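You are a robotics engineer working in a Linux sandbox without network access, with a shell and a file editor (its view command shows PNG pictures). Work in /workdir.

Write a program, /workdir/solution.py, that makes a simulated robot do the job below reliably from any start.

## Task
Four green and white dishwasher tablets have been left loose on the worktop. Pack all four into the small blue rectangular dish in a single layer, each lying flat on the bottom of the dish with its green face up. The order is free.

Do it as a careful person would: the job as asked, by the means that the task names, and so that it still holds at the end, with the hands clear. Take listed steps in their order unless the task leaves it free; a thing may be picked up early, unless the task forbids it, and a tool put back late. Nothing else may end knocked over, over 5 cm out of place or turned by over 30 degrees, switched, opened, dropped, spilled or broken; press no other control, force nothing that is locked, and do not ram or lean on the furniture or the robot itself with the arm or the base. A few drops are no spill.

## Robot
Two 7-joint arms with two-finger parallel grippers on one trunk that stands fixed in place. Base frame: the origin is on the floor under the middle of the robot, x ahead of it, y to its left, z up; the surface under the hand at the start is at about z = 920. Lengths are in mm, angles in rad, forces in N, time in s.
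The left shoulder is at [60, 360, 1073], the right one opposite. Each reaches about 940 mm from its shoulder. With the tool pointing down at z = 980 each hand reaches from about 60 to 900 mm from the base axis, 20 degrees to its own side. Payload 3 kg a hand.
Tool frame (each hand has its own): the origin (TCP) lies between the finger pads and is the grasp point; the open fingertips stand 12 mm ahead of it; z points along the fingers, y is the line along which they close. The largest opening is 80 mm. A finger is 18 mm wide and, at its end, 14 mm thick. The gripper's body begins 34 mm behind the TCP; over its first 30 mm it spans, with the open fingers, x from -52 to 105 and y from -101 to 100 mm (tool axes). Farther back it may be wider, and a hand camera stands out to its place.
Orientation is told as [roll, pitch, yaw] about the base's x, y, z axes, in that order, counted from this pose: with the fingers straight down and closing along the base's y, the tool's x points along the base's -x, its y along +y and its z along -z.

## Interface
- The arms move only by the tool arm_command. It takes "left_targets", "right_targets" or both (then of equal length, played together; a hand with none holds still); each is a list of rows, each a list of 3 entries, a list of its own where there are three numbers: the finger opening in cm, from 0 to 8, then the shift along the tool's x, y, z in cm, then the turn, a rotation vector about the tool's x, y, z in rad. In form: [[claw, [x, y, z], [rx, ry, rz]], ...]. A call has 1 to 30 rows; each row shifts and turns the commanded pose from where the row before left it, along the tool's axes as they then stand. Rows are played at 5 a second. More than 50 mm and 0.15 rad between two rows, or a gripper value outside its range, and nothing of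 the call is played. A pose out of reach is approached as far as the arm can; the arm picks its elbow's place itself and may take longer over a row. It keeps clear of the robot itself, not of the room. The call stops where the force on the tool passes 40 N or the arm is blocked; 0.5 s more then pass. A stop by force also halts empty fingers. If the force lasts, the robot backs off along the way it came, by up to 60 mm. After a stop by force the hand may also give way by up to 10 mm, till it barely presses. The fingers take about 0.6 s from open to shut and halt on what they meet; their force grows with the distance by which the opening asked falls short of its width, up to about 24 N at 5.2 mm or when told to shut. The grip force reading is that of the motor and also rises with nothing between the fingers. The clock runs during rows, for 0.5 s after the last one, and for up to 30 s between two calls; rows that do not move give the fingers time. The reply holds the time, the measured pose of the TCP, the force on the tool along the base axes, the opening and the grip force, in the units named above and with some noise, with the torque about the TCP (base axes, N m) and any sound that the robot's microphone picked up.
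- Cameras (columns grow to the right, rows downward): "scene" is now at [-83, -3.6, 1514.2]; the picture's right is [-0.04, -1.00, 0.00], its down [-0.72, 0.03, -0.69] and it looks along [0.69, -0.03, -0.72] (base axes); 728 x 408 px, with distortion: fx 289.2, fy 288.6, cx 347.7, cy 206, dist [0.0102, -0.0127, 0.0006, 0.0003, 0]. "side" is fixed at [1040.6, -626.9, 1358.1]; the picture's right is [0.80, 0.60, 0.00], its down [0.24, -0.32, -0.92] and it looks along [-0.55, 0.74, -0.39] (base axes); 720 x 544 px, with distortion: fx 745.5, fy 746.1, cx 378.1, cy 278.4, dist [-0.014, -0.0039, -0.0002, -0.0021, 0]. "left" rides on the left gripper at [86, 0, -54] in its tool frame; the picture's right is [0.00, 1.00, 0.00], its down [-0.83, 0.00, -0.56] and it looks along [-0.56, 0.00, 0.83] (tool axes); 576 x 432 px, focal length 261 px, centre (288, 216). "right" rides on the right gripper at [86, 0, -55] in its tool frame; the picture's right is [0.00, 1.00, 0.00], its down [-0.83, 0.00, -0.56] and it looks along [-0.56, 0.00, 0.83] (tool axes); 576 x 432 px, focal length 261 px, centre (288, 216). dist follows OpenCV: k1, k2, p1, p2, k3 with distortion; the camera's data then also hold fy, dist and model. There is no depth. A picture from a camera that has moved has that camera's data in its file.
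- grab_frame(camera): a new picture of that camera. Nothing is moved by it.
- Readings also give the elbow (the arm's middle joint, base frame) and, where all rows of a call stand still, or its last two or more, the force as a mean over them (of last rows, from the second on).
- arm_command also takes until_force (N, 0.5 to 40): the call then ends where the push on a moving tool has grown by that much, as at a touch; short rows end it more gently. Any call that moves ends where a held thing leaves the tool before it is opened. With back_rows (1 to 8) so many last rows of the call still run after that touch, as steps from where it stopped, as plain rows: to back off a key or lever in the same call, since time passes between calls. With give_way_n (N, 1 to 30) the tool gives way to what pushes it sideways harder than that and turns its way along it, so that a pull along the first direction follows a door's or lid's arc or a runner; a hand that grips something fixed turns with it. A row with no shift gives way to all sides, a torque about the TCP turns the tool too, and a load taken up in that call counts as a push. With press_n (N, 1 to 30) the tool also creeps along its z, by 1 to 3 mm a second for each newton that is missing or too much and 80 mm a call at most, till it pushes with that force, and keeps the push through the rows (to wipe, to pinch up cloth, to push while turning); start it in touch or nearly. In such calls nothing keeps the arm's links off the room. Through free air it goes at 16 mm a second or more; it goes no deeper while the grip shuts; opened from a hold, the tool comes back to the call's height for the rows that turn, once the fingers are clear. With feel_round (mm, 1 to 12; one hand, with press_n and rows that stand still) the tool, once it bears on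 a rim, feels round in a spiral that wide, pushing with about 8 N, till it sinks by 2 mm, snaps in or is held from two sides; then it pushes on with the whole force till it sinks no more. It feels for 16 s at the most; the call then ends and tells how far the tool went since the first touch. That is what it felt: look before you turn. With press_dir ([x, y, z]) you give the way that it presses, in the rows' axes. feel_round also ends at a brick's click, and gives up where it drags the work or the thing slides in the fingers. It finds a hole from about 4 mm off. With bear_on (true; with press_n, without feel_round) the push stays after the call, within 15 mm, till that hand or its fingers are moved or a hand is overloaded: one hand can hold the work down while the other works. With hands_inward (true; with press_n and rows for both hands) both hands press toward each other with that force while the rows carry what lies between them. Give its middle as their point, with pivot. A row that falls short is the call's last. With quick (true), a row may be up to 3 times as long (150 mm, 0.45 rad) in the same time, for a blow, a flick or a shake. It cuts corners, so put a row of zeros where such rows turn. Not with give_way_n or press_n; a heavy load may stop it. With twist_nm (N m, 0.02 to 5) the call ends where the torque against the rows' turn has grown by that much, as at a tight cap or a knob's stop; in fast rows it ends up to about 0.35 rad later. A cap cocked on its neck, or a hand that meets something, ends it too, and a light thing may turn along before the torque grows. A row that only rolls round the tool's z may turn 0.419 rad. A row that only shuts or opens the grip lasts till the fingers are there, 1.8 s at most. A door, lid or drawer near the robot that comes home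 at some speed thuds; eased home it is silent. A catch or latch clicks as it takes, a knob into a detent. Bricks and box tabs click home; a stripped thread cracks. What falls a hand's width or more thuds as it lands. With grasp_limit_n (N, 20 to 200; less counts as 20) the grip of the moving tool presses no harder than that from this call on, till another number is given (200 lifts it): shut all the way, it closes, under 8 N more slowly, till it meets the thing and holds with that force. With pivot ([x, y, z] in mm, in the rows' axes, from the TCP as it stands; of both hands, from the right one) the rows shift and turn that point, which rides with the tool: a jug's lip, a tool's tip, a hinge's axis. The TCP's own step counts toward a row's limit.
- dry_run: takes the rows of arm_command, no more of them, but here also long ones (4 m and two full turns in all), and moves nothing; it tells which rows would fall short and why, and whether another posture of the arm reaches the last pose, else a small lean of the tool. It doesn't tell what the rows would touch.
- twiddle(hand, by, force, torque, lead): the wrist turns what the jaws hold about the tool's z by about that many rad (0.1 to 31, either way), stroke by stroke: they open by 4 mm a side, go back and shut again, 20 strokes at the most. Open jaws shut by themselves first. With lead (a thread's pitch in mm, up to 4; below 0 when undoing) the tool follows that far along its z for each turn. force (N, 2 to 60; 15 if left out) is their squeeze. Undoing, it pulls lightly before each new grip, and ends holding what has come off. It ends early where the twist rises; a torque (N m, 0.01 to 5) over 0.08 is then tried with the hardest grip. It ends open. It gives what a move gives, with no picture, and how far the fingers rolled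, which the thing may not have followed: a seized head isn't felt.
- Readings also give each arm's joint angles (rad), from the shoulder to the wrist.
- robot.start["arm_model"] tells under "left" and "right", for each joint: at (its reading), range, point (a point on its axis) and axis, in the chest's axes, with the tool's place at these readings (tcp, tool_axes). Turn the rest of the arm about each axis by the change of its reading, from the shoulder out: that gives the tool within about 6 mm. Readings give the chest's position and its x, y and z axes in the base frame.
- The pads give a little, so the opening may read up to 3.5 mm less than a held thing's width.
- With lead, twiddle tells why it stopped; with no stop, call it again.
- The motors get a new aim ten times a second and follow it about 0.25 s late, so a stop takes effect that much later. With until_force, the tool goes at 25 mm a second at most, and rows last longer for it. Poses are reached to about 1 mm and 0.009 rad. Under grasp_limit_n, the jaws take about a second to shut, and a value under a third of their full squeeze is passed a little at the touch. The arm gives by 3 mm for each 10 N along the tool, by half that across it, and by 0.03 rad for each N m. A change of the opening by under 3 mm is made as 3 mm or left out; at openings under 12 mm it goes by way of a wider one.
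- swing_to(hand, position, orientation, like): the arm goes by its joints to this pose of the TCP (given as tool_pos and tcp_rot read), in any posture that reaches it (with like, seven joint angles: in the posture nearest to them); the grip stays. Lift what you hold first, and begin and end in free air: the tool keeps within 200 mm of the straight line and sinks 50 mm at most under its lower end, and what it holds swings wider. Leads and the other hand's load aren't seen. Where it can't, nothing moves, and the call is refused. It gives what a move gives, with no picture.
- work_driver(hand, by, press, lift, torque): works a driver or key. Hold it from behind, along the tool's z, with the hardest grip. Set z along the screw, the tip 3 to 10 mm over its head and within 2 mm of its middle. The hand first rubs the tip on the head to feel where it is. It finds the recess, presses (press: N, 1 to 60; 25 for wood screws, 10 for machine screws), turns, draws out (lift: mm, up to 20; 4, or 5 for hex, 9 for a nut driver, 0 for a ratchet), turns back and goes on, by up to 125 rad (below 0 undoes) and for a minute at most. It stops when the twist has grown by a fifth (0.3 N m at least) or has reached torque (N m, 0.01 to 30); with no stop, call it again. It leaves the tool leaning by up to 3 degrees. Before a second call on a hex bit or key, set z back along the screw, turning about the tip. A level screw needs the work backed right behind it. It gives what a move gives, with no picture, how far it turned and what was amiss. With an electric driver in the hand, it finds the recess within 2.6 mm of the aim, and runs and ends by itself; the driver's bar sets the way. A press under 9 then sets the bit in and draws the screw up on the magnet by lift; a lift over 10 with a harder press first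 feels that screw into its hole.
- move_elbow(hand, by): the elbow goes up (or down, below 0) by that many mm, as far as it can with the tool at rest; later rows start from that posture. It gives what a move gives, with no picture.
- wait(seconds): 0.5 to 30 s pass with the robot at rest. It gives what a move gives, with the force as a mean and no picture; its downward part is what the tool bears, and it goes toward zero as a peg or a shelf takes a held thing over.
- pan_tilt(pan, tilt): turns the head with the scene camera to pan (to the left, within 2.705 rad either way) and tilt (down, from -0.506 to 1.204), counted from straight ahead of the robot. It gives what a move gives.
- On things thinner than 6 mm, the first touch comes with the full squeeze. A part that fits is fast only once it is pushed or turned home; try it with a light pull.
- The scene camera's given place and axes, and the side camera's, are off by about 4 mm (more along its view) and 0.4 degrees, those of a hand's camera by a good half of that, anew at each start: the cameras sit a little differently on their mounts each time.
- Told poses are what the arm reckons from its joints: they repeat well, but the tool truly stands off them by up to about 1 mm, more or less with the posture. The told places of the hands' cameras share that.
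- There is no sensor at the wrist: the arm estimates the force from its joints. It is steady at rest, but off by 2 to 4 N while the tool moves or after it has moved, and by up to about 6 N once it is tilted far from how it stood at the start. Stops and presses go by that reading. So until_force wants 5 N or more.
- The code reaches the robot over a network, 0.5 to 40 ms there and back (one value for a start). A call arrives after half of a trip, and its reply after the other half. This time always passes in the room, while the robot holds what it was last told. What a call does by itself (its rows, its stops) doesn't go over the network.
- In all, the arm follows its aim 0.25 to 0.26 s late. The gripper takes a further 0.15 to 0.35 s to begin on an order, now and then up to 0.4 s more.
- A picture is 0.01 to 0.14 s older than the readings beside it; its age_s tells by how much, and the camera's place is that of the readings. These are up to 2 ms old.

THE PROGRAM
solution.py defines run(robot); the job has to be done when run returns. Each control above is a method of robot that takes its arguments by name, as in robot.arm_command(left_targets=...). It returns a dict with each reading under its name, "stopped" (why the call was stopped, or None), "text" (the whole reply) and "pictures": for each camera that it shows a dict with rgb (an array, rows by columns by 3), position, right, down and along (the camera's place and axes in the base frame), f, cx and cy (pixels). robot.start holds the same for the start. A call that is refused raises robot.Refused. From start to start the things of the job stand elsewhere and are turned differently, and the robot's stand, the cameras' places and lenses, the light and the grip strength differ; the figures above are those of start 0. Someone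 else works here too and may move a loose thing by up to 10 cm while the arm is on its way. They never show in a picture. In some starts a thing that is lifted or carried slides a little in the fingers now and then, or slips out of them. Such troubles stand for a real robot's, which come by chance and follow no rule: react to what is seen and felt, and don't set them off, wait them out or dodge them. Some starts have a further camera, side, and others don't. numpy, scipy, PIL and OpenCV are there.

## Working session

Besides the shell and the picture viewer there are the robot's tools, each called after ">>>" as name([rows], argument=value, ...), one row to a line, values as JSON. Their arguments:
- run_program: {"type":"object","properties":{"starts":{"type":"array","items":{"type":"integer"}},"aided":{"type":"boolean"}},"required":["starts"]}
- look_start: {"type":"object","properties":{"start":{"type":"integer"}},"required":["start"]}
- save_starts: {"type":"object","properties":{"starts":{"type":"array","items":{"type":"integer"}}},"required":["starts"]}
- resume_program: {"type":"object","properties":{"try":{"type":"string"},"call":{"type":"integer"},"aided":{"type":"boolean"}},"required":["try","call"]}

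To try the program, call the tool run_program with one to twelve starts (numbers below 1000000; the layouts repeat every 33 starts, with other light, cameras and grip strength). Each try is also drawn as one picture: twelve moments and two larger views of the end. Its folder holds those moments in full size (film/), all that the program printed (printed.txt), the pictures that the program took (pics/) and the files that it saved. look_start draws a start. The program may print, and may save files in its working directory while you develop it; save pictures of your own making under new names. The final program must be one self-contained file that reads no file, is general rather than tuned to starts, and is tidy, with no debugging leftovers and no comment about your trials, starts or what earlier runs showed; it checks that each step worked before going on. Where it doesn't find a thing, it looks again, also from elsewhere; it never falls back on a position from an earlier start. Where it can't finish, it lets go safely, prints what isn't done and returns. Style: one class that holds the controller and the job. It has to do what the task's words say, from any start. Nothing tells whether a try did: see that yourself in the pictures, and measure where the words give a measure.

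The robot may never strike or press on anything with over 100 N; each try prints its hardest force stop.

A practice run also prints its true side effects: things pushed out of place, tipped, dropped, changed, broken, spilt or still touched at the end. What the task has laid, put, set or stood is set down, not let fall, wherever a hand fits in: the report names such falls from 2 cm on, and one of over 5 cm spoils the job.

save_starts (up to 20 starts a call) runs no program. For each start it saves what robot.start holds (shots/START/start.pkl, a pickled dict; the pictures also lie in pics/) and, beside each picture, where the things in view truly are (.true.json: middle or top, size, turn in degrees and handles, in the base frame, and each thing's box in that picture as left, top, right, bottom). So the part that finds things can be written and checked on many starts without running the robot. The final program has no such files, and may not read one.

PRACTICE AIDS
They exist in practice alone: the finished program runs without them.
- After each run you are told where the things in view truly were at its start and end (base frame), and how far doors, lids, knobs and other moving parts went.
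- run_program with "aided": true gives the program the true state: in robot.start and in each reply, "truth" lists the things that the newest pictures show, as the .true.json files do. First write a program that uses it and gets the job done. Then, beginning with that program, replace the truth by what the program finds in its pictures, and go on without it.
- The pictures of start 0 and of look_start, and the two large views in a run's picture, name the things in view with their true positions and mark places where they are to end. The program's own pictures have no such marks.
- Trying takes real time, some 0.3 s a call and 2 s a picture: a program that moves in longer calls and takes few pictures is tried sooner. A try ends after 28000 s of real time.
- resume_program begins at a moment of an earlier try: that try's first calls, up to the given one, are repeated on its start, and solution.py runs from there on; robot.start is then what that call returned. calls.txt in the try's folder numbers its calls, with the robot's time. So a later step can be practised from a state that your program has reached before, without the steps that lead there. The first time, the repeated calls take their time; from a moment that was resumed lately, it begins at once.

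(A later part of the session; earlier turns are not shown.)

```bash
cd /workdir; wc -l dev/main.py; sed -n 1,420p dev/main.py
```

```text
1356 dev/main.py
"""Pack four dishwasher tablets flat, green face up and in one layer into the blue dish.

Lengths are in mm, angles in rad, all in the base frame unless told otherwise.
A hand pose is (x, y, z, yaw, pitch): the camera looks along the heading `yaw`, the fingers
close across it, and `pitch` leans them forward about their closing line.
A place of the dish or of a tablet is (x, y, yaw), with `yaw` along its long side.
"""
from itertools import product
from types import SimpleNamespace as Record

import cv2
import numpy as np
from scipy import ndimage
from scipy.optimize import least_squares
from scipy.spatial.transform import Rotation

# The things of the job.
COUNT = 4
WORKTOP = 920.0
LENGTH, WIDTH, THICKNESS = SIZE = np.array([35.0, 25.0, 13.0])
DISH_OUTSIDE = (65.0, 45.0, 14.5)  # half length, half width, corner radius
DISH_INSIDE = (62.0, 42.0, 11.5)
DISH_FLOOR, DISH_RIM = WORKTOP + 4.0, WORKTOP + 28.0

# The robot.
SIDE = {"left": 1, "right": -1}
CAMERA = np.array([86.0, 0.0, -54.5])
MAX_STRETCH = 706.0  # shoulder to wrist, a little short of a straight arm
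YAW_RANGE = (-3.3, 1.75)  # of the left hand, counted from the line away from its shoulder
PITCHES = {0.0: 0.0, -0.21: 0.008, 0.21: 0.015, -0.42: 0.03, 0.42: 0.06}  # with their costs
ROLL_PITCHES = (0.5, 0.35, 0.2, 0.0, -0.2, -0.4, -0.6, -0.75)  # for righting a tablet
TIP_GAP = 2.5  # fingertips above the underside of a held tablet
RELEASE_GAP = 2.0  # between pad and tablet on letting go
HOVER = 45.0
GUARD_FORCE = 8.0

# The map of what stands on the worktop.
CELL, LEVEL = 2.0, 4.0
MAP_ORIGIN = np.array([280.0, -500.0, WORKTOP])
MAP_SHAPE = (36, 500, 400)  # levels, y, x
OVERHANG = 18  # nothing begins in mid-air above this level
FAR = 40.0  # clearances are not told apart beyond this

# Margins.
MIN_CLEARANCE = 5.0
GOOD_MARGIN, MIN_MARGIN = 3.5, 1.0
DISH_SHIFT, DISH_TURN = 38.0, 0.3
MAX_SLIDE = 9.0  # of a tablet in the fingers
MAX_STEPS = 24


def rotation(yaw, pitch=0.0):
    """The tool's axes as columns."""
    cy, sy, cp, sp = np.cos(yaw), np.sin(yaw), np.cos(pitch), np.sin(pitch)
    return np.array([[-cy * cp, -sy, cy * sp], [-sy * cp, cy, sy * sp], [-sp, 0.0, -cp]])


def heading(yaw):
    return np.array([np.cos(yaw), np.sin(yaw)])


def to_world(place, points):
    """Points given in the frame of a place (x, y, yaw); a third column is left as it is."""
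    points = np.array(points, float)
    c, s = heading(place[2])
    points[..., :2] = points[..., :2] @ [[c, s], [-s, c]] + place[:2]
    return points


def lying(place, base, shape):
    """The points of a shape that stands at a place and height."""
    return to_world(place, shape) + [0, 0, base]


def to_local(place, points):
    c, s = heading(place[2])
    return (np.asarray(points)[..., :2] - place[:2]) @ [[c, -s], [s, c]]


def half_turn(angle):
    """The smallest turn that looks the same on a rectangle."""
    return (angle + np.pi / 2) % np.pi - np.pi / 2


def place_gap(a, b, radius):
    """How far a thing of that radius is moved from one place to the other."""
    return np.hypot(*(a[:2] - b[:2])) + radius * abs(half_turn(a[2] - b[2]))


def ring(half_length, half_width, radius, z, count=5):
    """Points round a rectangle with rounded corners."""
    angle = np.linspace(0, np.pi / 2, count)
    arc = [half_length - radius, half_width - radius] + radius * heading(angle).T
    loop = np.vstack([arc, arc[::-1] * [-1, 1], -arc, arc[::-1] * [1, -1]])
    return np.c_[loop, np.full(len(loop), z)]


def ring_distance(points, half_length, half_width, radius):
    """Signed distance to a rectangle with rounded corners, negative inside."""
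    a = np.abs(points[..., 0]) - half_length + radius
    b = np.abs(points[..., 1]) - half_width + radius
    return np.hypot(np.maximum(a, 0), np.maximum(b, 0)) + np.minimum(np.maximum(a, b), 0) - radius


def hull_distance(points, corners):
    """Signed distance to the convex hull of the corners, negative inside."""
    hull = corners[cv2.convexHull(corners.astype(np.float32), returnPoints=False)[:, 0]]
    edges = np.roll(hull, -1, 0) - hull
    normals = edges[:, ::-1] * [1, -1] / np.linalg.norm(edges, axis=1)[:, None]
    return (points @ normals.T - (hull * normals).sum(1)).max(1)


def box_edges(low, high, step=10.0):
    """Points along the edges of a box."""
    low, high = np.minimum(low, high), np.maximum(low, high)
    axes = [np.linspace(a, b, int(np.ceil((b - a) / step)) + 1) for a, b in zip(low, high)]
    points = np.stack(np.meshgrid(*axes), -1).reshape(-1, 3)
    return points[((points == low) | (points == high)).sum(1) >= 2]


def tablet_surface(step):
    """Patches that cover a tablet: their middles (from its own), and their normals scaled by their areas."""
    counts = np.ceil(SIZE / step).astype(int)
    cells = np.array(list(product(*map(range, counts))))
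    middles, normals = [], []
    for axis, sign in product(range(3), (-1, 1)):
        face = (cells[cells[:, axis] == 0] + 0.5) / counts - 0.5
        face[:, axis] = sign / 2
        middles.append(face * SIZE)
        normals.append(np.tile(sign * np.eye(3)[axis] * SIZE.prod() / SIZE[axis] / len(face), (len(face), 1)))
    return np.vstack(middles), np.vstack(normals)


def box_gap(a, b):
    """Gap between rectangles (x, y, cos, sin, half length, half width); arrays broadcast."""
    dx, dy = b[0] - a[0], b[1] - a[1]
    c, s = np.abs(a[2] * b[2] + a[3] * b[3]), np.abs(a[2] * b[3] - a[3] * b[2])
    gaps = []
    for p, q in ((a, b), (b, a)):
        gaps.append(np.abs(dx * p[2] + dy * p[3]) - p[4] - q[4] * c - q[5] * s)
        gaps.append(np.abs(dy * p[2] - dx * p[3]) - p[5] - q[4] * s - q[5] * c)
    return np.maximum(np.maximum(gaps[0], gaps[1]), np.maximum(gaps[2], gaps[3]))


def risk(margin, scale=1.5):
    """A cost that is 1 at a touch and falls off quickly with the margin."""
    ratio = margin / scale
    return np.exp(-np.clip(ratio, 0, 30)) - np.minimum(ratio, 0)


DISH_SHAPE = np.vstack([ring(65.2, 45.2, 13.9, DISH_RIM - 1.7, 7), ring(63.8, 43.8, 12.5, WORKTOP + 2, 7)])
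TABLET_SHAPE = np.vstack([ring(15.2, 10.2, 1.0, THICKNESS, 3)] + [ring(17.3, 12.3, 2.3, z, 3) for z in (11.1, 8.3, 1.0)])
GREEN_SHAPE = TABLET_SHAPE[:36]
TOP_FACE = np.array(list(product(np.linspace(-16, 16, 9), np.linspace(-11, 11, 9), [THICKNESS])))
BLOCK = box_edges(-SIZE / 2, SIZE / 2, 7.0)
BODY = np.vstack([
    box_edges((-20, -101, -34), (20, 101, -35), 12), box_edges((-28, -103, -64), (28, 103, -65), 25),
    box_edges((-52, -17, -45), (-30, 17, -80), 18),
    CAMERA + box_edges((-13, -13, 0), (13, 13, -26), 13) @ [[0, 1, 0], [-0.83, 0, -0.56], [-0.56, 0, 0.83]]])


class TabletPacker:
    """Finds the dish and the tablets with the hand cameras, and packs one tablet after another."""

    def __init__(self, robot):
        self.robot = robot
        self.readings = robot.start
        self.aim = {hand: self.measured(hand) for hand in SIDE}
        self.pose = {hand: np.r_[self.aim[hand][0], robot.start[hand + "_tcp_rot"][2], 0.0] for hand in SIDE}
        self.opening = {hand: 80.0 for hand in SIDE}
        self.mount = {hand: np.zeros(6) for hand in SIDE}
        self.held = None
        self.dish = None
        self.dish_home = None
        self.tablets = []
        self.failures = []
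        self.last_touch = None
        self.hand = "left"
        self.front_edge = self.find_front_edge(robot.start["pictures"]["scene"])
        self.clear_map()
        self.random = np.random.default_rng(0)

    # ------------------------------------------------------------------ moving

    def measured(self, hand):
        turn = Rotation.from_euler("xyz", self.readings[hand + "_tcp_rot"]).as_matrix()
        return np.array(self.readings[hand + "_tool_pos"], float), turn @ rotation(0.0)

    def move(self, hand, *goals, opening=None, step=35.0, **options):
        """Goes straight from pose to pose. True if the last one was reached without a stop."""
        if opening is not None:
            self.opening[hand] = opening
        poses = [self.pose[hand]]
        for goal in goals:
            way = goal - poses[-1]
            count = int(np.ceil(max(np.linalg.norm(way[:3]) / step, np.linalg.norm(way[3:]) / 0.13) - 1e-6))
            if count > 0:
                poses += list(np.linspace(poses[-1], goal, count + 1)[1:]) + [goal]
        poses = poses[1:] or poses
        for first in range(0, len(poses), 30):
            if not self.play(hand, poses[first:first + 30], options):
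                return False
        return True

    def play(self, hand, poses, options):
        """Sends poses as rows, and keeps track of the pose that the arm is aiming at."""
        position, axes = self.aim[hand]
        rows = []
        for pose in poses:
            new_axes = rotation(*pose[3:])
            shift = axes.T @ (pose[:3] - position) / 10
            turn = Rotation.from_matrix(axes.T @ new_axes).as_rotvec()
            rows.append([self.opening[hand] / 10, shift.tolist(), turn.tolist()])
            position, axes = pose[:3], new_axes
        self.readings = self.robot.arm_command(**{hand + "_targets": rows}, **options)
        true_position, true_axes = self.measured(hand)
        error = Rotation.from_matrix(axes.T @ true_axes)
        on_track = np.linalg.norm(true_position - position) < 2.5 and error.magnitude() < 0.02
        if on_track and not self.readings["stopped"]:
            drift = Rotation.from_rotvec(0.3 * error.as_rotvec()).as_matrix()
            self.aim[hand] = (position + 0.3 * (true_position - position), axes @ drift)
            self.pose[hand] = poses[-1].copy()
            return True
        near = min([self.pose[hand], *poses], key=lambda pose: np.linalg.norm(pose[:3] - true_position)
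                   + 100 * np.linalg.norm(rotation(*pose[3:]) - true_axes))
        yaw = near[3] + half_turn(np.arctan2(-true_axes[0, 1], true_axes[1, 1]) - near[3])
        self.aim[hand] = (true_position, true_axes)
        self.pose[hand] = np.r_[true_position, yaw, np.arcsin(-true_axes[2, 0])]
        return False

    def grip(self, hand, opening):
        """Moves the fingers alone and tells their opening."""
        self.move(hand, opening=opening)
        return self.readings[hand + "_grip_width"]

    def lower(self, hand, goal):
        """Lines up over the goal and comes down on it, stopping at a touch."""
        above = np.r_[goal[:2], self.pose[hand][2], goal[3:]]
        return self.move(hand, above) and self.move(hand, goal, step=5.0, until_force=GUARD_FORCE)

    def rise(self, hand, by):
        return self.move(hand, self.pose[hand] + [0, 0, by, 0, 0], step=20.0)

    def travel(self, hand, goal, opening=None):
        """Takes the hand to a pose by a clear way, with the other hand out of the way."""
        self.hand = hand
        for other in SIDE:
            if other != hand:
                self.park(other)
        return self.move(hand, *self.route(hand, goal), opening=opening, step=25.0 if self.held else 40.0)

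    def park(self, hand):
        goal = np.array([400.0, SIDE[hand] * 400.0, WORKTOP + 200, 0.0, 0.0])
        if np.linalg.norm(self.pose[hand] - goal) > 1:
            self.move(hand, *self.route(hand, goal), step=45.0)

    # ------------------------------------------------------------------ reach and clearance

    @staticmethod
    def stretch(hand, position, axes):
        """Distance from the shoulder to the wrist."""
        offset = position - 207 * axes[:, 2] - [60.0, SIDE[hand] * 360.0, 1073.0]
        along = offset @ axes[:, 2]
        return np.hypot(along, np.sqrt((offset ** 2).sum(-1) - along ** 2) - 88)

    @staticmethod
    def wrist_yaw(hand, position, yaw):
        """The yaw, by whole turns within the wrist's range if it can be, and whether it is."""
        outward = np.arctan2(position[..., 1] - SIDE[hand] * 360.0, position[..., 0] - 60.0)
        twist = (SIDE[hand] * (yaw - outward) - YAW_RANGE[0]) % (2 * np.pi) + YAW_RANGE[0]
        return outward + SIDE[hand] * twist, twist <= YAW_RANGE[1]

    def reaches(self, hand, position, yaw, pitch):
        """Whether the hand gets to that pose and to the one that hovers over it."""
        stretch = self.stretch(hand, position + [0, 0, HOVER], rotation(yaw, pitch))
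        return (stretch < MAX_STRETCH) & self.wrist_yaw(hand, position, yaw)[1]

    @staticmethod
    def fingers(opening):
        """Points on both fingers in the tool frame."""
        levels = np.array([12.0, 8, 4, 0, -4, -8, -12, -17, -22, -28, -34])
        thicknesses = np.interp(-levels, (-12, 9, 26), (14, 18, 27))
        widths = np.interp(-levels, (9, 26), (9, 11))
        finger = np.array([(side * width, opening / 2 + share * thickness, z)
                           for z, thickness, width in zip(levels, thicknesses, widths)
                           for side, share in ((-1, 0), (-1, 0.5), (-1, 1), (0, 1), (1, 1), (1, 0.5), (1, 0))])
        return np.vstack([finger, finger * [1, -1, 1]])

    @staticmethod
    def grip_offset(pitch, yaw):
        """From the middle of a tablet's underside to the TCP that holds it."""
        depth = 12 * np.cos(pitch) + 9 * abs(np.sin(pitch))
        return np.r_[-7 * np.sin(pitch) * heading(yaw), TIP_GAP + depth]

    def clearance(self, points, dish=None, tablets=()):
        """Least distance of points (..., n, 3) from the mapped things, the dish and the tablets."""
        if self.distances is None:
            self.distances = self.map_distances()
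        index = np.rint((points - MAP_ORIGIN) / [CELL, CELL, LEVEL]).astype(np.int32)
        z, y, x = (np.clip(index[..., 2 - k], 0, MAP_SHAPE[k] - 1) for k in range(3))
        gaps = np.where(index[..., 2] < MAP_SHAPE[0], self.distances[z, y, x], FAR)
        low = points[..., 2] < DISH_RIM + 20
        near, nearest = points[low], gaps[low]
        if dish is not None:
            local = to_local(dish, near)
            beside = np.maximum(ring_distance(local, *DISH_OUTSIDE), -ring_distance(local, *DISH_INSIDE))
            nearest = np.minimum(nearest, np.hypot(np.maximum(beside, 0), np.maximum(near[:, 2] - DISH_RIM, 0)))
        for tablet in tablets:
            beside = ring_distance(to_local(tablet.place, near), LENGTH / 2, WIDTH / 2, 0)
            above = near[:, 2] - tablet.base - THICKNESS
            nearest = np.minimum(nearest, np.hypot(np.maximum(beside, 0), np.maximum(above, 0)))
        gaps[low] = nearest
        return gaps.min(-1)

    def route(self, hand, goal):
        """The lowest and shortest clear way to a pose, or else the clearest one."""
        shape = [BODY, self.fingers(self.opening[hand])]
        if self.held and self.held.hand == hand:
            shape.append(self.held.corners)
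        shape = np.vstack(shape)
        known = {}

        def leg(a, b):
            """The least clearance on a straight stretch, and the sum of its risks."""
            key = (a.tobytes(), b.tobytes())
            if key not in known:
                count = int(np.linalg.norm(b[:3] - a[:3]) / 8 + np.linalg.norm(b[3:] - a[3:]) / 0.07) + 2
                poses = [(pose[:3], rotation(*pose[3:])) for pose in np.linspace(a, b, count)]
                excess = max(self.stretch(hand, *pose) for pose in poses) - MAX_STRETCH - 6
                if excess > 0:
                    known[key] = (-excess, 100 + excess)
                else:
                    points = np.array([position + shape @ axes.T for position, axes in poses])
                    gaps = self.clearance(points, self.dish, self.tablets)
                    known[key] = (gaps.min(), risk(gaps, 3.0).sum())
            return known[key]

        start = self.pose[hand]
        detours = [np.zeros(5)] + [np.r_[length * heading(angle), 0, 0, 0]
                                   for length in (60, 130) for angle in (np.pi, 2.4, -2.4)]
        tried = []
        for level in DISH_RIM + np.array([24, 33, 45, 60, 80, 105, 130]):
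            up, over = (np.r_[pose[:2], max(pose[2], level), pose[3:]] for pose in (start, goal))
            ways = [[up, up + a, over + b, over, goal] for a, b in product(detours, detours)]
            ways.sort(key=lambda way: np.linalg.norm(np.diff(way, axis=0)[:, :3], axis=1).sum())
            needed = np.clip(min(leg(up, up)[0], leg(goal, goal)[0]) - 1, 3, MIN_CLEARANCE + 3)
            for way in ways:
                gaps, risks = zip(*(leg(a, b) for a, b in zip(way, way[1:])))
                if min(gaps) >= needed:
                    return way
                tried.append((sum(risks), way))
        return min(tried, key=lambda option: option[0])[1]

    # ------------------------------------------------------------------ pictures

    @staticmethod
    def classify(picture):
        """Masks of the wood, the green and the blue; the wood's own tint tells the colour cast."""
        rgb = cv2.GaussianBlur(picture["rgb"].astype(np.float32), (0, 0), 0.8)
        red, green, blue = np.moveaxis(np.log(rgb + 4), 2, 0)
        warm, yellow = red - green, green - blue
        brown = (warm > 0.05) & (warm < 0.45) & (yellow > 0.15) & (yellow < 0.7)
        usual = [np.median(value[brown]) for value in (warm, yellow, green)] if brown.mean() > 0.03 else (0.2, 0.3, 5)
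        warmer, yellower, lighter = warm - usual[0], yellow - usual[1], green - usual[2]
        is_wood = (np.abs(warmer - 0.3 * yellower) < 0.09) & (yellower > -0.08) & (yellower < 0.3) & (lighter > -1.3)
        glaring = (rgb[..., 1] > 215) & (yellow > -0.005)
        is_green = (warm < -0.12) & (glaring | ((warmer < -0.38) & (yellower - 0.85 * warmer > 0.22)))
        is_green &= rgb[..., 1] > 0.45 * cv2.dilate(rgb[..., 1] * is_green, np.ones((17, 17)))
        is_blue = ~is_green & (warm + yellow < -0.06) & (warmer + yellower < -0.6) & (warmer < -0.28) & (lighter > -2)
        return Record(wood=cv2.morphologyEx(is_wood.astype(np.uint8), cv2.MORPH_CLOSE, np.ones((3, 3))),
                      green=is_green.astype(np.uint8), blue=is_blue.astype(np.uint8),
                      greenness=rgb @ np.float32([-1, 2, -1]), blueness=rgb @ np.float32([-1, 0, 1]))

    def find_front_edge(self, picture):
        """The x of the worktop's front edge, from the head camera."""
        wood = self.classify(picture).wood
        rows, columns = np.nonzero(cv2.morphologyEx(wood, cv2.MORPH_OPEN, np.ones((5, 5))))
        rays = (picture["along"] + np.outer((columns - picture["cx"]) / picture["f"], picture["right"])
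                + np.outer((rows - picture["cy"]) / picture["f"], picture["down"]))
        rays = rays[rays[:, 2] < -0.1]
        spots = picture["position"] + rays * (WORKTOP - picture["position"][2]) / rays[:, 2:]
        counts, edges = np.histogram(spots[np.abs(spots[:, 1]) < 200, 0], np.arange(330.0, 700.0, 10.0))
        return edges[np.argmax(counts > 0.4 * counts.max())]

    def make_view(self, hand, picture):
        view = Record(hand=hand, picture=picture, tool=self.measured(hand),
                      opening=self.readings[hand + "_grip_width"], **vars(self.classify(picture)))
        self.aim_view(view)
        return view

    def camera_matrix(self, view, mount):
        picture = view.picture
        axes = np.array([picture["right"], picture["down"], picture["along"]])
        lens = np.array([[picture["f"], 0, picture["cx"] - 0.5], [0, picture["f"], picture["cy"] - 0.5], [0, 0, 1]])
        turn = Rotation.from_rotvec(mount[3:] / 500).as_matrix()
        return lens @ turn @ np.c_[axes, -axes @ picture["position"] - mount[:3]]

    def aim_view(self, view):
        """Applies the camera's calibration, and masks what the hand itself hides."""
        view.matrix = self.camera_matrix(view, self.mount[view.hand])
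        position, axes = view.tool
        view.hidden = np.ones_like(view.wood)
        view.hidden[3:-14, 3:-3] = 0
        for finger in np.split(self.fingers(view.opening), 2):
            view.hidden |= self.silhouette(view, position + finger @ axes.T, 6)
        if self.held and self.held.hand == view.hand:
            corners = position + self.held.corners @ axes.T
            view.hidden |= self.silhouette(view, np.vstack([corners, corners - [0, 0, MAX_SLIDE / 2]]), 8)

    @staticmethod
    def project(matrix, points):
        image = points @ matrix[:, :3].T + matrix[:, 3]
        return image[..., :2] / np.maximum(image[..., 2:], 1.0)

    @staticmethod
    def plane_matrix(view, z):
        """From (x, y, 1) on a level plane to the picture."""
        return np.c_[view.matrix[:, :2], view.matrix[:, 2] * z + view.matrix[:, 3]]

    def unproject(self, view, pixels, z):
```

```bash
cd /workdir; sed -n 420,860p dev/main.py
```

```text
    def unproject(self, view, pixels, z):
        spots = np.c_[pixels, np.ones(len(pixels))] @ np.linalg.inv(self.plane_matrix(view, z)).T
        return spots[:, :2] / np.maximum(spots[:, 2:], 1e-5)

    def silhouette(self, view, points, grow=0):
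        mask = np.zeros_like(view.wood)
        hull = cv2.convexHull(np.rint(np.clip(self.project(view.matrix, points), -9e3, 9e3)).astype(np.int32))
        cv2.fillConvexPoly(mask, hull, 1)
        if grow:
            cv2.polylines(mask, [hull], True, 1, 2 * grow)
        return mask

    def shown(self, view, points, hidden):
        """The share of these points that the view shows."""
        pixels = np.clip(np.rint(self.project(view.matrix, points)), 0, np.array(hidden.shape[::-1]) - 1).astype(int)
        return np.mean(hidden[pixels[:, 1], pixels[:, 0]] == 0)

    def blobs(self, view, mask, z, least_area, reach):
        """Patches of a mask that could lie on the worktop near the camera, with their area in mm2."""
        found = []
        for contour in cv2.findContours(mask, cv2.RETR_EXTERNAL, cv2.CHAIN_APPROX_NONE)[0]:
            if cv2.contourArea(contour) < 25:
                continue
            spots = self.unproject(view, contour[:, 0], z)
            middle = spots.mean(0)
            area = cv2.contourArea(spots.astype(np.float32))
            distance = np.linalg.norm(np.r_[middle, z] - view.picture["position"])
            on_worktop = self.front_edge - 15 < middle[0] < self.front_edge + 520 and abs(middle[1]) < 450
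            if on_worktop and area > least_area and distance < reach and np.ptp(spots, axis=0).max() < 230:
                found.append(Record(contour=contour[:, 0], spots=spots, middle=middle, area=area, distance=distance))
        return found

    @staticmethod
    def edge_points(contour, strength, hidden):
        """Points of a contour, moved onto the steepest fall of the colour, without the hidden ones."""
        tangents = (np.roll(contour, -3, 0) - np.roll(contour, 3, 0)).astype(float)
        normals = tangents[:, ::-1] * [-1, 1] / (np.linalg.norm(tangents, axis=1)[:, None] + 1e-9)
        keep = np.flatnonzero(hidden[contour[:, 1], contour[:, 0]] == 0)
        keep = keep[::max(len(keep) // 70, 1)]
        points, normals = contour[keep], normals[keep]
        steps = np.arange(-2.5, 4.6, 0.5)
        across = points[:, None] + steps[:, None] * normals[:, None]
        profile = ndimage.map_coordinates(strength, [across[..., 1], across[..., 0]], order=1, mode="nearest")
        fall = profile[:, :-2] - profile[:, 2:]
        weight = np.maximum(fall - 0.6 * fall.max(1, keepdims=True), 0) + 1e-9
        return points + (weight @ steps[1:-1] / weight.sum(1))[:, None] * normals

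    def dish_misfit(self, matrix, points, place):
        """In pixels. The outer wall mirrors the wood, so an outline across it counts for little."""
        corners = self.project(matrix, to_world(place, DISH_SHAPE))
        whole = hull_distance(points, corners)
        rim = np.minimum(hull_distance(points, corners[:len(corners) // 2]), 0)
        return np.maximum(whole, 0) + 0.8 * rim + 0.2 * np.minimum(whole, 0)

    def tablet_misfit(self, matrix, points, shape):
        """In pixels. Where the green seems to end on a side depends on the light, so it counts for little."""
        corners = self.project(matrix, shape)
        top, green, whole = (hull_distance(points, corners[:count]) for count in (24, 36, 48))
        return 0.75 * (np.maximum(whole, 0) + np.minimum(top, 0)) + 0.25 * green

    @staticmethod
    def fit(misfit, seed, scale):
        """A robust fit; `spread` tells how loosely the outline fixes it, in mm."""
        seed, scale = np.asarray(seed, float), np.asarray(scale, float)
        values = np.zeros(len(seed))
        for tolerance in (4.0, 1.0):
            result = least_squares(lambda v: misfit(seed + v * scale), values, loss="cauchy", f_scale=tolerance,
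                                   x_scale=3.0, xtol=1e-3, ftol=1e-4, max_nfev=25)
            values = result.x
        firmness = np.linalg.eigvalsh(result.jac.T @ result.jac)[0]
        return Record(values=seed + values * scale, cost=result.cost, errors=np.abs(result.fun),
                      spread=1 / np.sqrt(max(firmness, 1e-6)))

    @staticmethod
    def tolerance(view, blob, length):
        """How many pixels an outline may be off: that length at the blob's distance, or the blur."""
        return max(1.4, length * view.picture["f"] / blob.distance)

    def find_dish(self, view):
        """The dish's place in this view, or None."""
        blobs = self.blobs(view, view.blue, DISH_RIM - 8, 150, 620)
        main = max(blobs, key=lambda blob: blob.area, default=None)
        if main is None or main.area < 2500:
            return None
        blobs = [blob for blob in blobs if np.hypot(*(blob.middle - main.middle)) < 110]
        hidden = view.hidden | cv2.dilate(view.green, np.ones((7, 7)))
        points = np.vstack([self.edge_points(blob.contour, view.blueness, hidden) for blob in blobs])
        if len(points) < 25:
            return None
        points = points[hull_distance(points, points) > -3]
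        middle, _, angle = cv2.minAreaRect(np.vstack([blob.spots for blob in blobs]).astype(np.float32))

        def misfit(place):
            return self.dish_misfit(view.matrix, points, place)

        def matches(fit):
            inside = self.silhouette(view, to_world(fit.values, DISH_SHAPE)) > view.hidden
            close = fit.errors < self.tolerance(view, main, 1.0)
            return close.mean() > 0.6 and inside.any() and view.wood[inside].mean() < 0.08

        seeds = [np.r_[middle, np.radians(angle + turn)] for turn in (0, 45, 90, 135)]
        best = min((self.fit(misfit, seed, (1, 1, 1 / 60)) for seed in seeds + ([] if self.dish is None else [self.dish])),
                   key=lambda fit: fit.cost)
        rim = lying(best.values, DISH_RIM, box_edges((-63, -43, 0), (63, 43, 1)))
        sight = view.picture["position"] - rim.mean(0)
        whole = self.shown(view, rim, view.hidden) > 0.7 and sight[2] > 0.6 * np.linalg.norm(sight)
        if whole and best.spread < 1.5 and matches(best):
            return Record(place=best.values, points=points, base=None)
        # A part of the dish, seen from right over it, is enough to confirm a known place.
        if self.dish is not None and np.hypot(*(view.tool[0] - self.dish)[:2]) < 70:
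            best = self.fit(lambda place: np.r_[misfit(place), (place - self.dish) * [0.7, 0.7, 40]], self.dish, (1, 1, 1 / 60))
            if place_gap(best.values, self.dish, 60) < 7 and matches(best):
                return Record(place=best.values, points=points, base=None)
        return None

    def base_at(self, spot):
        """The height on which a tablet rests there."""
        inside = self.dish is not None and ring_distance(to_local(self.dish, spot), *DISH_OUTSIDE) < 0
        return DISH_FLOOR if inside else WORKTOP

    def behind_wall(self, view):
        """Pixels where the dish's near wall hides its inside."""
        if self.dish is None:
            return np.zeros_like(view.wood)
        opening = self.silhouette(view, to_world(self.dish, ring(*DISH_INSIDE, DISH_RIM)))
        whole = self.silhouette(view, to_world(self.dish, DISH_SHAPE))
        return (whole > cv2.erode(opening, np.ones((7, 7)))).astype(np.uint8)

    def seed_tablets(self, view, blob, hidden, z):
        """Rough places of the tablets that fill a green patch, which may show several."""
        size = int(np.ptp(blob.spots, axis=0).max() / 2) + 25
        patch = cv2.drawContours(np.zeros_like(view.wood), [blob.contour], 0, 1, -1) & view.green
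        votes = np.where(patch, 1, np.where(hidden, 0, -1)).astype(np.float32)
        corner = blob.middle - size
        matrix = self.plane_matrix(view, z) @ [[1, 0, corner[0]], [0, 1, corner[1]], [0, 0, 1]]
        votes = cv2.warpPerspective(votes, matrix, (2 * size, 2 * size), flags=cv2.WARP_INVERSE_MAP | cv2.INTER_LINEAR)
        cells, stamp_cells = (np.moveaxis(np.mgrid[span, span][::-1], 0, -1) for span in (slice(2 * size), slice(-25, 26)))
        yaws = np.arange(0, np.pi, np.pi / 20)
        stamps = []
        for yaw in yaws:
            depth = ring_distance(to_local((0, 0, yaw), stamp_cells), LENGTH / 2, WIDTH / 2, 3)
            inside, border = depth < 0, (depth > 1) & (depth < 4)
            stamps.append((inside / inside.sum() - 0.3 * border / border.sum()).astype(np.float32))
        seeds = []
        while len(seeds) < COUNT:
            scores = np.array([cv2.filter2D(votes, -1, stamp, borderType=cv2.BORDER_CONSTANT) for stamp in stamps])
            turn, row, column = np.unravel_index(scores.argmax(), scores.shape)
            if scores.max() < 0.6:
                break
            seeds.append(np.r_[corner + [column, row], yaws[turn]])
            votes[ring_distance(to_local((column, row, yaws[turn]), cells), LENGTH / 2, WIDTH / 2, 0) < 0] = -1
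        return seeds

    def find_tablets(self, view):
        """The tablets that lie flat and green side up in this view."""
        hidden = view.hidden | self.behind_wall(view)
        found = []
        for blob in self.blobs(view, view.green, WORKTOP + THICKNESS, 300, 480):
            base = self.base_at(blob.middle)
            points = self.edge_points(blob.contour, view.greenness, hidden)
            seeds = self.seed_tablets(view, blob, hidden, base + THICKNESS - 1)
            if not seeds or len(points) < 15:
                continue

            def misfits(values):
                return np.array([self.tablet_misfit(view.matrix, points, lying(place, base, TABLET_SHAPE))
                                 for place in values.reshape(-1, 3)])

            starts = [seeds] if len(seeds) > 1 else [seeds, [seeds[0] + [0, 0, np.pi / 2]]]
            best = min((self.fit(lambda values: misfits(values).min(0), np.ravel(start), (1, 1, 1 / 20) * len(start))
                        for start in starts), key=lambda fit: fit.cost)
            owner = misfits(best.values).argmin(0)
            close = best.errors < self.tolerance(view, blob, 0.65)
            for k, place in enumerate(best.values.reshape(-1, 3)):
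                mine = owner == k
                whole = self.shown(view, lying(place, base, TOP_FACE), hidden) > 0.75
                if whole and mine.sum() >= 12 and close[mine].mean() > 0.7 and best.spread < 1.5:
                    found.append(Record(place=place, base=base, points=points[mine]))
        return found

    def find_stray(self, views, near):
        """Middle and axes of a tablet that lies any way up near that spot, from what the views leave unexplained."""
        votes = []
        for view in views:
            hidden = view.hidden.copy()
            for tablet in self.tablets:
                hidden |= self.silhouette(view, lying(tablet.place, tablet.base, TABLET_SHAPE), 1)
            ground = (view.wood | view.blue) > view.green
            white = np.where(ground | view.green, -1.0, 1.0)
            green = np.where(view.green, 1.0, np.where(ground, -1.0, -0.3))
            votes.append([np.where(hidden, -0.2, vote).astype(np.float32) for vote in (white, green)])

        def sample(view, picture, points):
            pixels = self.project(view.matrix, points).astype(np.float32)
            return cv2.remap(picture, pixels.reshape(len(pixels), -1, 2), None, cv2.INTER_LINEAR, borderValue=-1)

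        def score(middles, turns, surface, blur):
            """How much of the outline, from -1 to 1, the views bear out; in mm2 of tablet as well."""
            patches, normals = (np.einsum("nij,pj->npi", turns.as_matrix(), part) for part in surface)
            patches += middles[:, None]
            total = extent = 0
            for view, pictures in zip(views, votes):
                sight = view.picture["position"] - middles
                distance = np.linalg.norm(sight, axis=1)
                areas = np.maximum(np.einsum("npi,ni->np", normals, sight), 0) * (200 ** 2 / distance[:, None] ** 3)
                white, green = (sample(view, cv2.GaussianBlur(picture, (0, 0), blur), patches) for picture in pictures)
                total += (areas * np.where(surface[0][:, 2] > 1.8, green, white)).sum(1)
                extent += areas.sum(1)
            sunk = np.maximum(WORKTOP - 1 - patches[..., 2].min(1), 0)
            return total - 100 * sunk, total / extent

        spots = np.stack(np.meshgrid(*[np.arange(-90.0, 91, 3) + value for value in near], WORKTOP + np.arange(7, 40, 4)), -1)
        spots = spots.reshape(-1, 1, 3)
        spots = spots[self.clearance(spots) > 3]
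        support = np.min([sample(view, cv2.GaussianBlur(np.maximum(*pictures), (0, 0), 6), spots)[:, 0]
                          for view, pictures in zip(views, votes)], 0) if len(spots) else [-1]
        if np.max(support) < 0:
            return None
        middles = spots[self.random.choice(np.argsort(-support)[:40], 4000), 0]
        turns = Rotation.from_quat(self.random.normal(size=(4000, 4)))
        best = np.argsort(-score(middles, turns, tablet_surface(7.0), 3.0)[0])[:24]
        middles, turns, surface = middles[best], turns[best], tablet_surface(3.3)
        for jitter in np.geomspace(3.0, 0.3, 24):
            parents = np.repeat(np.arange(len(middles)), 16)
            noise = self.random.normal(0, jitter, (len(parents), 6))
            noise[::16] = 0
            middles, turns = middles[parents] + noise[:, :3], Rotation.from_rotvec(noise[:, 3:] / 14) * turns[parents]
            totals, shares = score(middles, turns, surface, 1.5)
            best = totals.reshape(-1, 16).argmax(1) + 16 * np.arange(len(parents) // 16)
            best = best[np.argsort(-totals[best])]
            middles, turns = middles[best], turns[best]
        return Record(middle=middles[0], axes=turns[0].as_matrix()) if shares[best[0]] > 0.45 else None

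    def calibrate(self, views):
        """Finds how the cameras sit on their mounts, such that all views agree on all things."""
        places, sightings = [], []
        for view in views:
            dish = self.find_dish(view)
            self.dish = dish.place if dish else self.dish
            for thing in ([dish] if dish else []) + self.find_tablets(view):
                known = [k for k, place in enumerate(places) if place_gap(place, thing.place, 20) < 18]
                sightings.append((view, known[0] if known else len(places), thing))
                places += [] if known else [thing.place]
        hands = list(SIDE)

        def misfit(values):
            matrices = {id(view): self.camera_matrix(view, values[6 * hands.index(view.hand):][:6]) for view in views}
            errors = [0.8 * values[:12]]
            for view, k, thing in sightings:
                place = places[k] + values[12 + 3 * k:][:3] * [1, 1, 1 / 30]
                matrix = matrices[id(view)]
                errors.append(self.tablet_misfit(matrix, thing.points, lying(place, thing.base, TABLET_SHAPE))
                              if thing.base else self.dish_misfit(matrix, thing.points, place))
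            return np.concatenate(errors)

        values = np.r_[self.mount["left"], self.mount["right"], np.zeros(3 * len(places))]
        for tolerance in (4.0, 1.0):
            values = least_squares(misfit, values, loss="soft_l1", f_scale=tolerance, x_scale=2.0, max_nfev=12).x
        self.mount = dict(zip(hands, values[:12].reshape(2, 6)))
        for view in views:
            self.aim_view(view)

    # ------------------------------------------------------------------ what is where

    def snap(self, hand):
        return self.make_view(hand, self.robot.grab_frame(camera=hand)["pictures"][hand])

    def look(self, hand):
        view = self.snap(hand)
        self.absorb(view)
        return view

    def absorb(self, view):
        """Brings the dish, the tablets and the map up to date with a view."""
        view.dish = self.find_dish(view)
        if view.dish:
            if self.dish is None or place_gap(view.dish.place, self.dish, 0) > 25:
                self.dish_home = view.dish.place
            self.move_dish(view.dish.place)
        view.tablets = self.find_tablets(view)
        self.tablets = ([tablet for tablet in view.tablets if tablet.base == WORKTOP] + self.packed()
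                        + [tablet for tablet in self.loose() if self.may_remain(tablet, view)])
        self.carve(view)

    def may_remain(self, tablet, view):
        """Whether a loose tablet that was known before is neither measured anew nor seen to be gone."""
        if any(np.hypot(*(new.place - tablet.place)[:2]) < 20 for new in view.tablets):
            return False
        top = self.silhouette(view, lying(tablet.place, tablet.base, TOP_FACE))
        shown = top > (view.hidden | self.behind_wall(view))
        return shown.sum() < max(0.7 * top.sum(), 150) or view.green[shown].mean() > 0.6

    def forget(self, tablet):
        self.tablets = [other for other in self.tablets if other is not tablet]

    def move_dish(self, place):
        """Takes a new place of the dish; the tablets in it go along."""
        if self.dish is not None:
            place = np.r_[place[:2], self.dish[2] + half_turn(place[2] - self.dish[2])]
            for tablet in self.packed():
                tablet.place = np.r_[to_world(place, to_local(self.dish, tablet.place)),
                                     tablet.place[2] + place[2] - self.dish[2]]
        self.dish = place

    def packed(self):
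        return [tablet for tablet in self.tablets if tablet.base == DISH_FLOOR]

    def loose(self):
        return [tablet for tablet in self.tablets if tablet.base == WORKTOP]

    def clear_map(self):
        self.seen = np.zeros(MAP_SHAPE, bool)
        self.free = np.zeros(MAP_SHAPE, bool)
        self.cover = np.zeros(MAP_SHAPE[1:], int)  # votes that something hides the worktop there
        self.distances = None

    def carve(self, view):
        """Marks as free the space through which the camera sees the worktop, the dish or a tablet."""
        ground = view.wood.copy()
        if view.dish:
            ground |= self.silhouette(view, to_world(view.dish.place, DISH_SHAPE), 3)
        for tablet in view.tablets:
            block = np.vstack([ring(20, 15, 3, tablet.base + z, 2) for z in (0, THICKNESS)])
            ground |= self.silhouette(view, to_world(tablet.place, block), 2)
        labels = np.where(view.hidden, 0, 1 + cv2.morphologyEx(ground, cv2.MORPH_OPEN, np.ones((5, 5)))).astype(np.uint8)
        cells = [[CELL, 0, MAP_ORIGIN[0]], [0, CELL, MAP_ORIGIN[1]], [0, 0, 1]]
        rows, columns = np.ogrid[:MAP_SHAPE[1], :MAP_SHAPE[2]]
        for level in range(min(MAP_SHAPE[0], int((view.picture["position"][2] - 40 - WORKTOP) / LEVEL))):
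            matrix = self.plane_matrix(view, WORKTOP + level * LEVEL) @ cells
            layer = cv2.warpPerspective(labels, matrix, MAP_SHAPE[:0:-1], flags=cv2.WARP_INVERSE_MAP | cv2.INTER_NEAREST)
            layer[matrix[2, 0] * columns + matrix[2, 2] < -matrix[2, 1] * rows] = 0
            self.seen[level] |= layer > 0
            self.free[level] |= layer > 1
            if level == 0:
                self.cover += (layer == 1) - 2 * (layer == 2)
        self.distances = None

    def map_distances(self):
        """For each cell of the map, how far it is to the nearest thing that stands on the worktop."""
        solid = self.seen & ~self.free
        solid[:, :, :int((self.front_edge + 45 - MAP_ORIGIN[0]) / CELL)] = False
        solid[OVERHANG:] = np.logical_and.accumulate(solid[OVERHANG:])
        footprint = ((self.cover >= 2) & solid.any(0)).astype(np.uint8)
        footprint = cv2.morphologyEx(footprint, cv2.MORPH_OPEN, np.ones((3, 3)))
        solid &= cv2.distanceTransform(1 - footprint, cv2.DIST_L2, 5) < 22 / CELL
        solid = np.logical_or.accumulate(solid[::-1])[::-1]
        flat = [cv2.distanceTransform((~layer).astype(np.uint8), cv2.DIST_L2, 5).clip(max=FAR) * CELL for layer in solid]
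        squares = np.square(flat)
        nearest = np.minimum(squares, FAR ** 2)
        for drop in range(1, int(FAR / LEVEL)):
            np.minimum(nearest[drop:], squares[:-drop] + (drop * LEVEL) ** 2, out=nearest[drop:])
        return np.sqrt(nearest)

    def viewpoint(self, hand, camera, yaw, pitch):
        """A pose that brings the camera to that point, or as near as the arm reaches."""
        yaw = SIDE[hand] * yaw
        axes = rotation(yaw, pitch)
        position = camera - axes @ CAMERA
        inward = np.r_[60.0 - position[0], SIDE[hand] * 360.0 - position[1], 0.0]
        while self.stretch(hand, position, axes) > MAX_STRETCH - 4:
            position += 0.005 * inward
        return np.r_[position, yaw, pitch]

    def scout_poses(self):
        """Poses from which the hands overlook the worktop, the middle first."""
        for ahead, aside in ((130, 60), (60, 270), (260, 200), (-20, 80)):
            for hand in SIDE:
                camera = np.array([self.front_edge + ahead, SIDE[hand] * aside, WORKTOP + 290])
                yield hand, self.viewpoint(hand, camera, 0.0, -0.2)

    def survey(self, views):
        """Looks at the dish and its surroundings with both hands; calibrates and maps from that."""
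        scouts = self.scout_poses()
        blobs = [blob for view in views for blob in self.blobs(view, view.blue, DISH_RIM - 8, 4000, 620)]
        while not blobs:
            hand, pose = next(scouts, (None, None))
            if hand is None:
                return
            self.travel(hand, pose, opening=80.0)
            views.append(self.snap(hand))
            blobs = self.blobs(views[-1], views[-1].blue, DISH_RIM - 8, 4000, 620)
        middle = max(blobs, key=lambda blob: blob.area / blob.distance).middle
        for hand in ("right", "left"):
            for ahead, aside, height, yaw, pitch in ((-150, 30, 215, 0.0, 0.0), (0, 90, 230, -1.7, 0.0),
                                                     (60, 50, 260, -3.3, -0.42)):
                camera = np.r_[middle + [ahead, SIDE[hand] * aside], WORKTOP + height]
                self.travel(hand, self.viewpoint(hand, camera, yaw, pitch), opening=80.0)
                views.append(self.snap(hand))
                dish = self.find_dish(views[-1])
                middle = dish.place[:2] if dish else middle
        self.calibrate(views)
        self.dish = None
        self.clear_map()
        for view in views:
            self.absorb(view)

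    def search(self):
        """Looks over the whole worktop until the dish and all tablets are known."""
        for hand, pose in self.scout_poses():
            if len(self.tablets) >= COUNT:
                return
            self.travel(hand, pose, opening=80.0)
            self.look(hand)

    def look_down(self, spot, offsets):
        """Views of a spot from high over it; the offsets of the camera count along and across its heading."""
        options = []
        for hand, yaw in product(SIDE, np.arange(0, 2 * np.pi, np.pi / 8) + self.random.uniform(0, np.pi / 8)):
            axes = rotation(yaw, -0.42)
            positions = lying((*spot, yaw), WORKTOP + 225, np.c_[offsets, np.zeros(len(offsets))]) - axes @ CAMERA
            yaws, in_range = self.wrist_yaw(hand, positions, yaw)
            excess = max(self.stretch(hand, positions, axes).max() - MAX_STRETCH, 0)
            outline = (positions[:, None] + BODY @ axes.T) * [1, 1, 0] + [0, 0, WORKTOP + 130]
            cost = (excess + 1000 * (not in_range.all()) + 3 * risk(self.clearance(outline), 10.0).mean()
                    + 0.3 * abs(yaws[0] - self.pose[hand][3]) + 2 * (hand != self.hand))
            options.append((cost, hand, np.c_[positions, yaws, np.full(len(yaws), -0.42)]))
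        _, hand, poses = min(options, key=lambda option: option[0])
        views = []
        for pose in poses:
            self.travel(hand, pose, opening=80.0)
            views.append(self.look(hand))
        return views

    def inspect(self):
        """Looks into the dish from two sides. A tablet lies flat if both views put it at the same place."""
        for _ in range(4):
            if self.dish is None:
                self.survey([])
                continue
            before = self.dish
            views = self.look_down(self.dish[:2], ((-15, 55), (-15, -55)))
            if all(view.dish for view in views) and place_gap(before, self.dish, 60) < 10:
                first, second = ([tablet.place - [*view.dish.place[:2], 0] for tablet in view.tablets
                                  if tablet.base == DISH_FLOOR] for view in views)
                places = [np.r_[self.dish[:2] + (a + b)[:2] / 2, a[2] + half_turn(b[2] - a[2]) / 2]
                          for a, b in product(first, second) if place_gap(a, b, 8) < 3]
                self.tablets = self.loose() + [Record(place=place, base=DISH_FLOOR) for place in places]
                return True
            if not any(view.dish for view in views):
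                self.survey(views)
        return False
```

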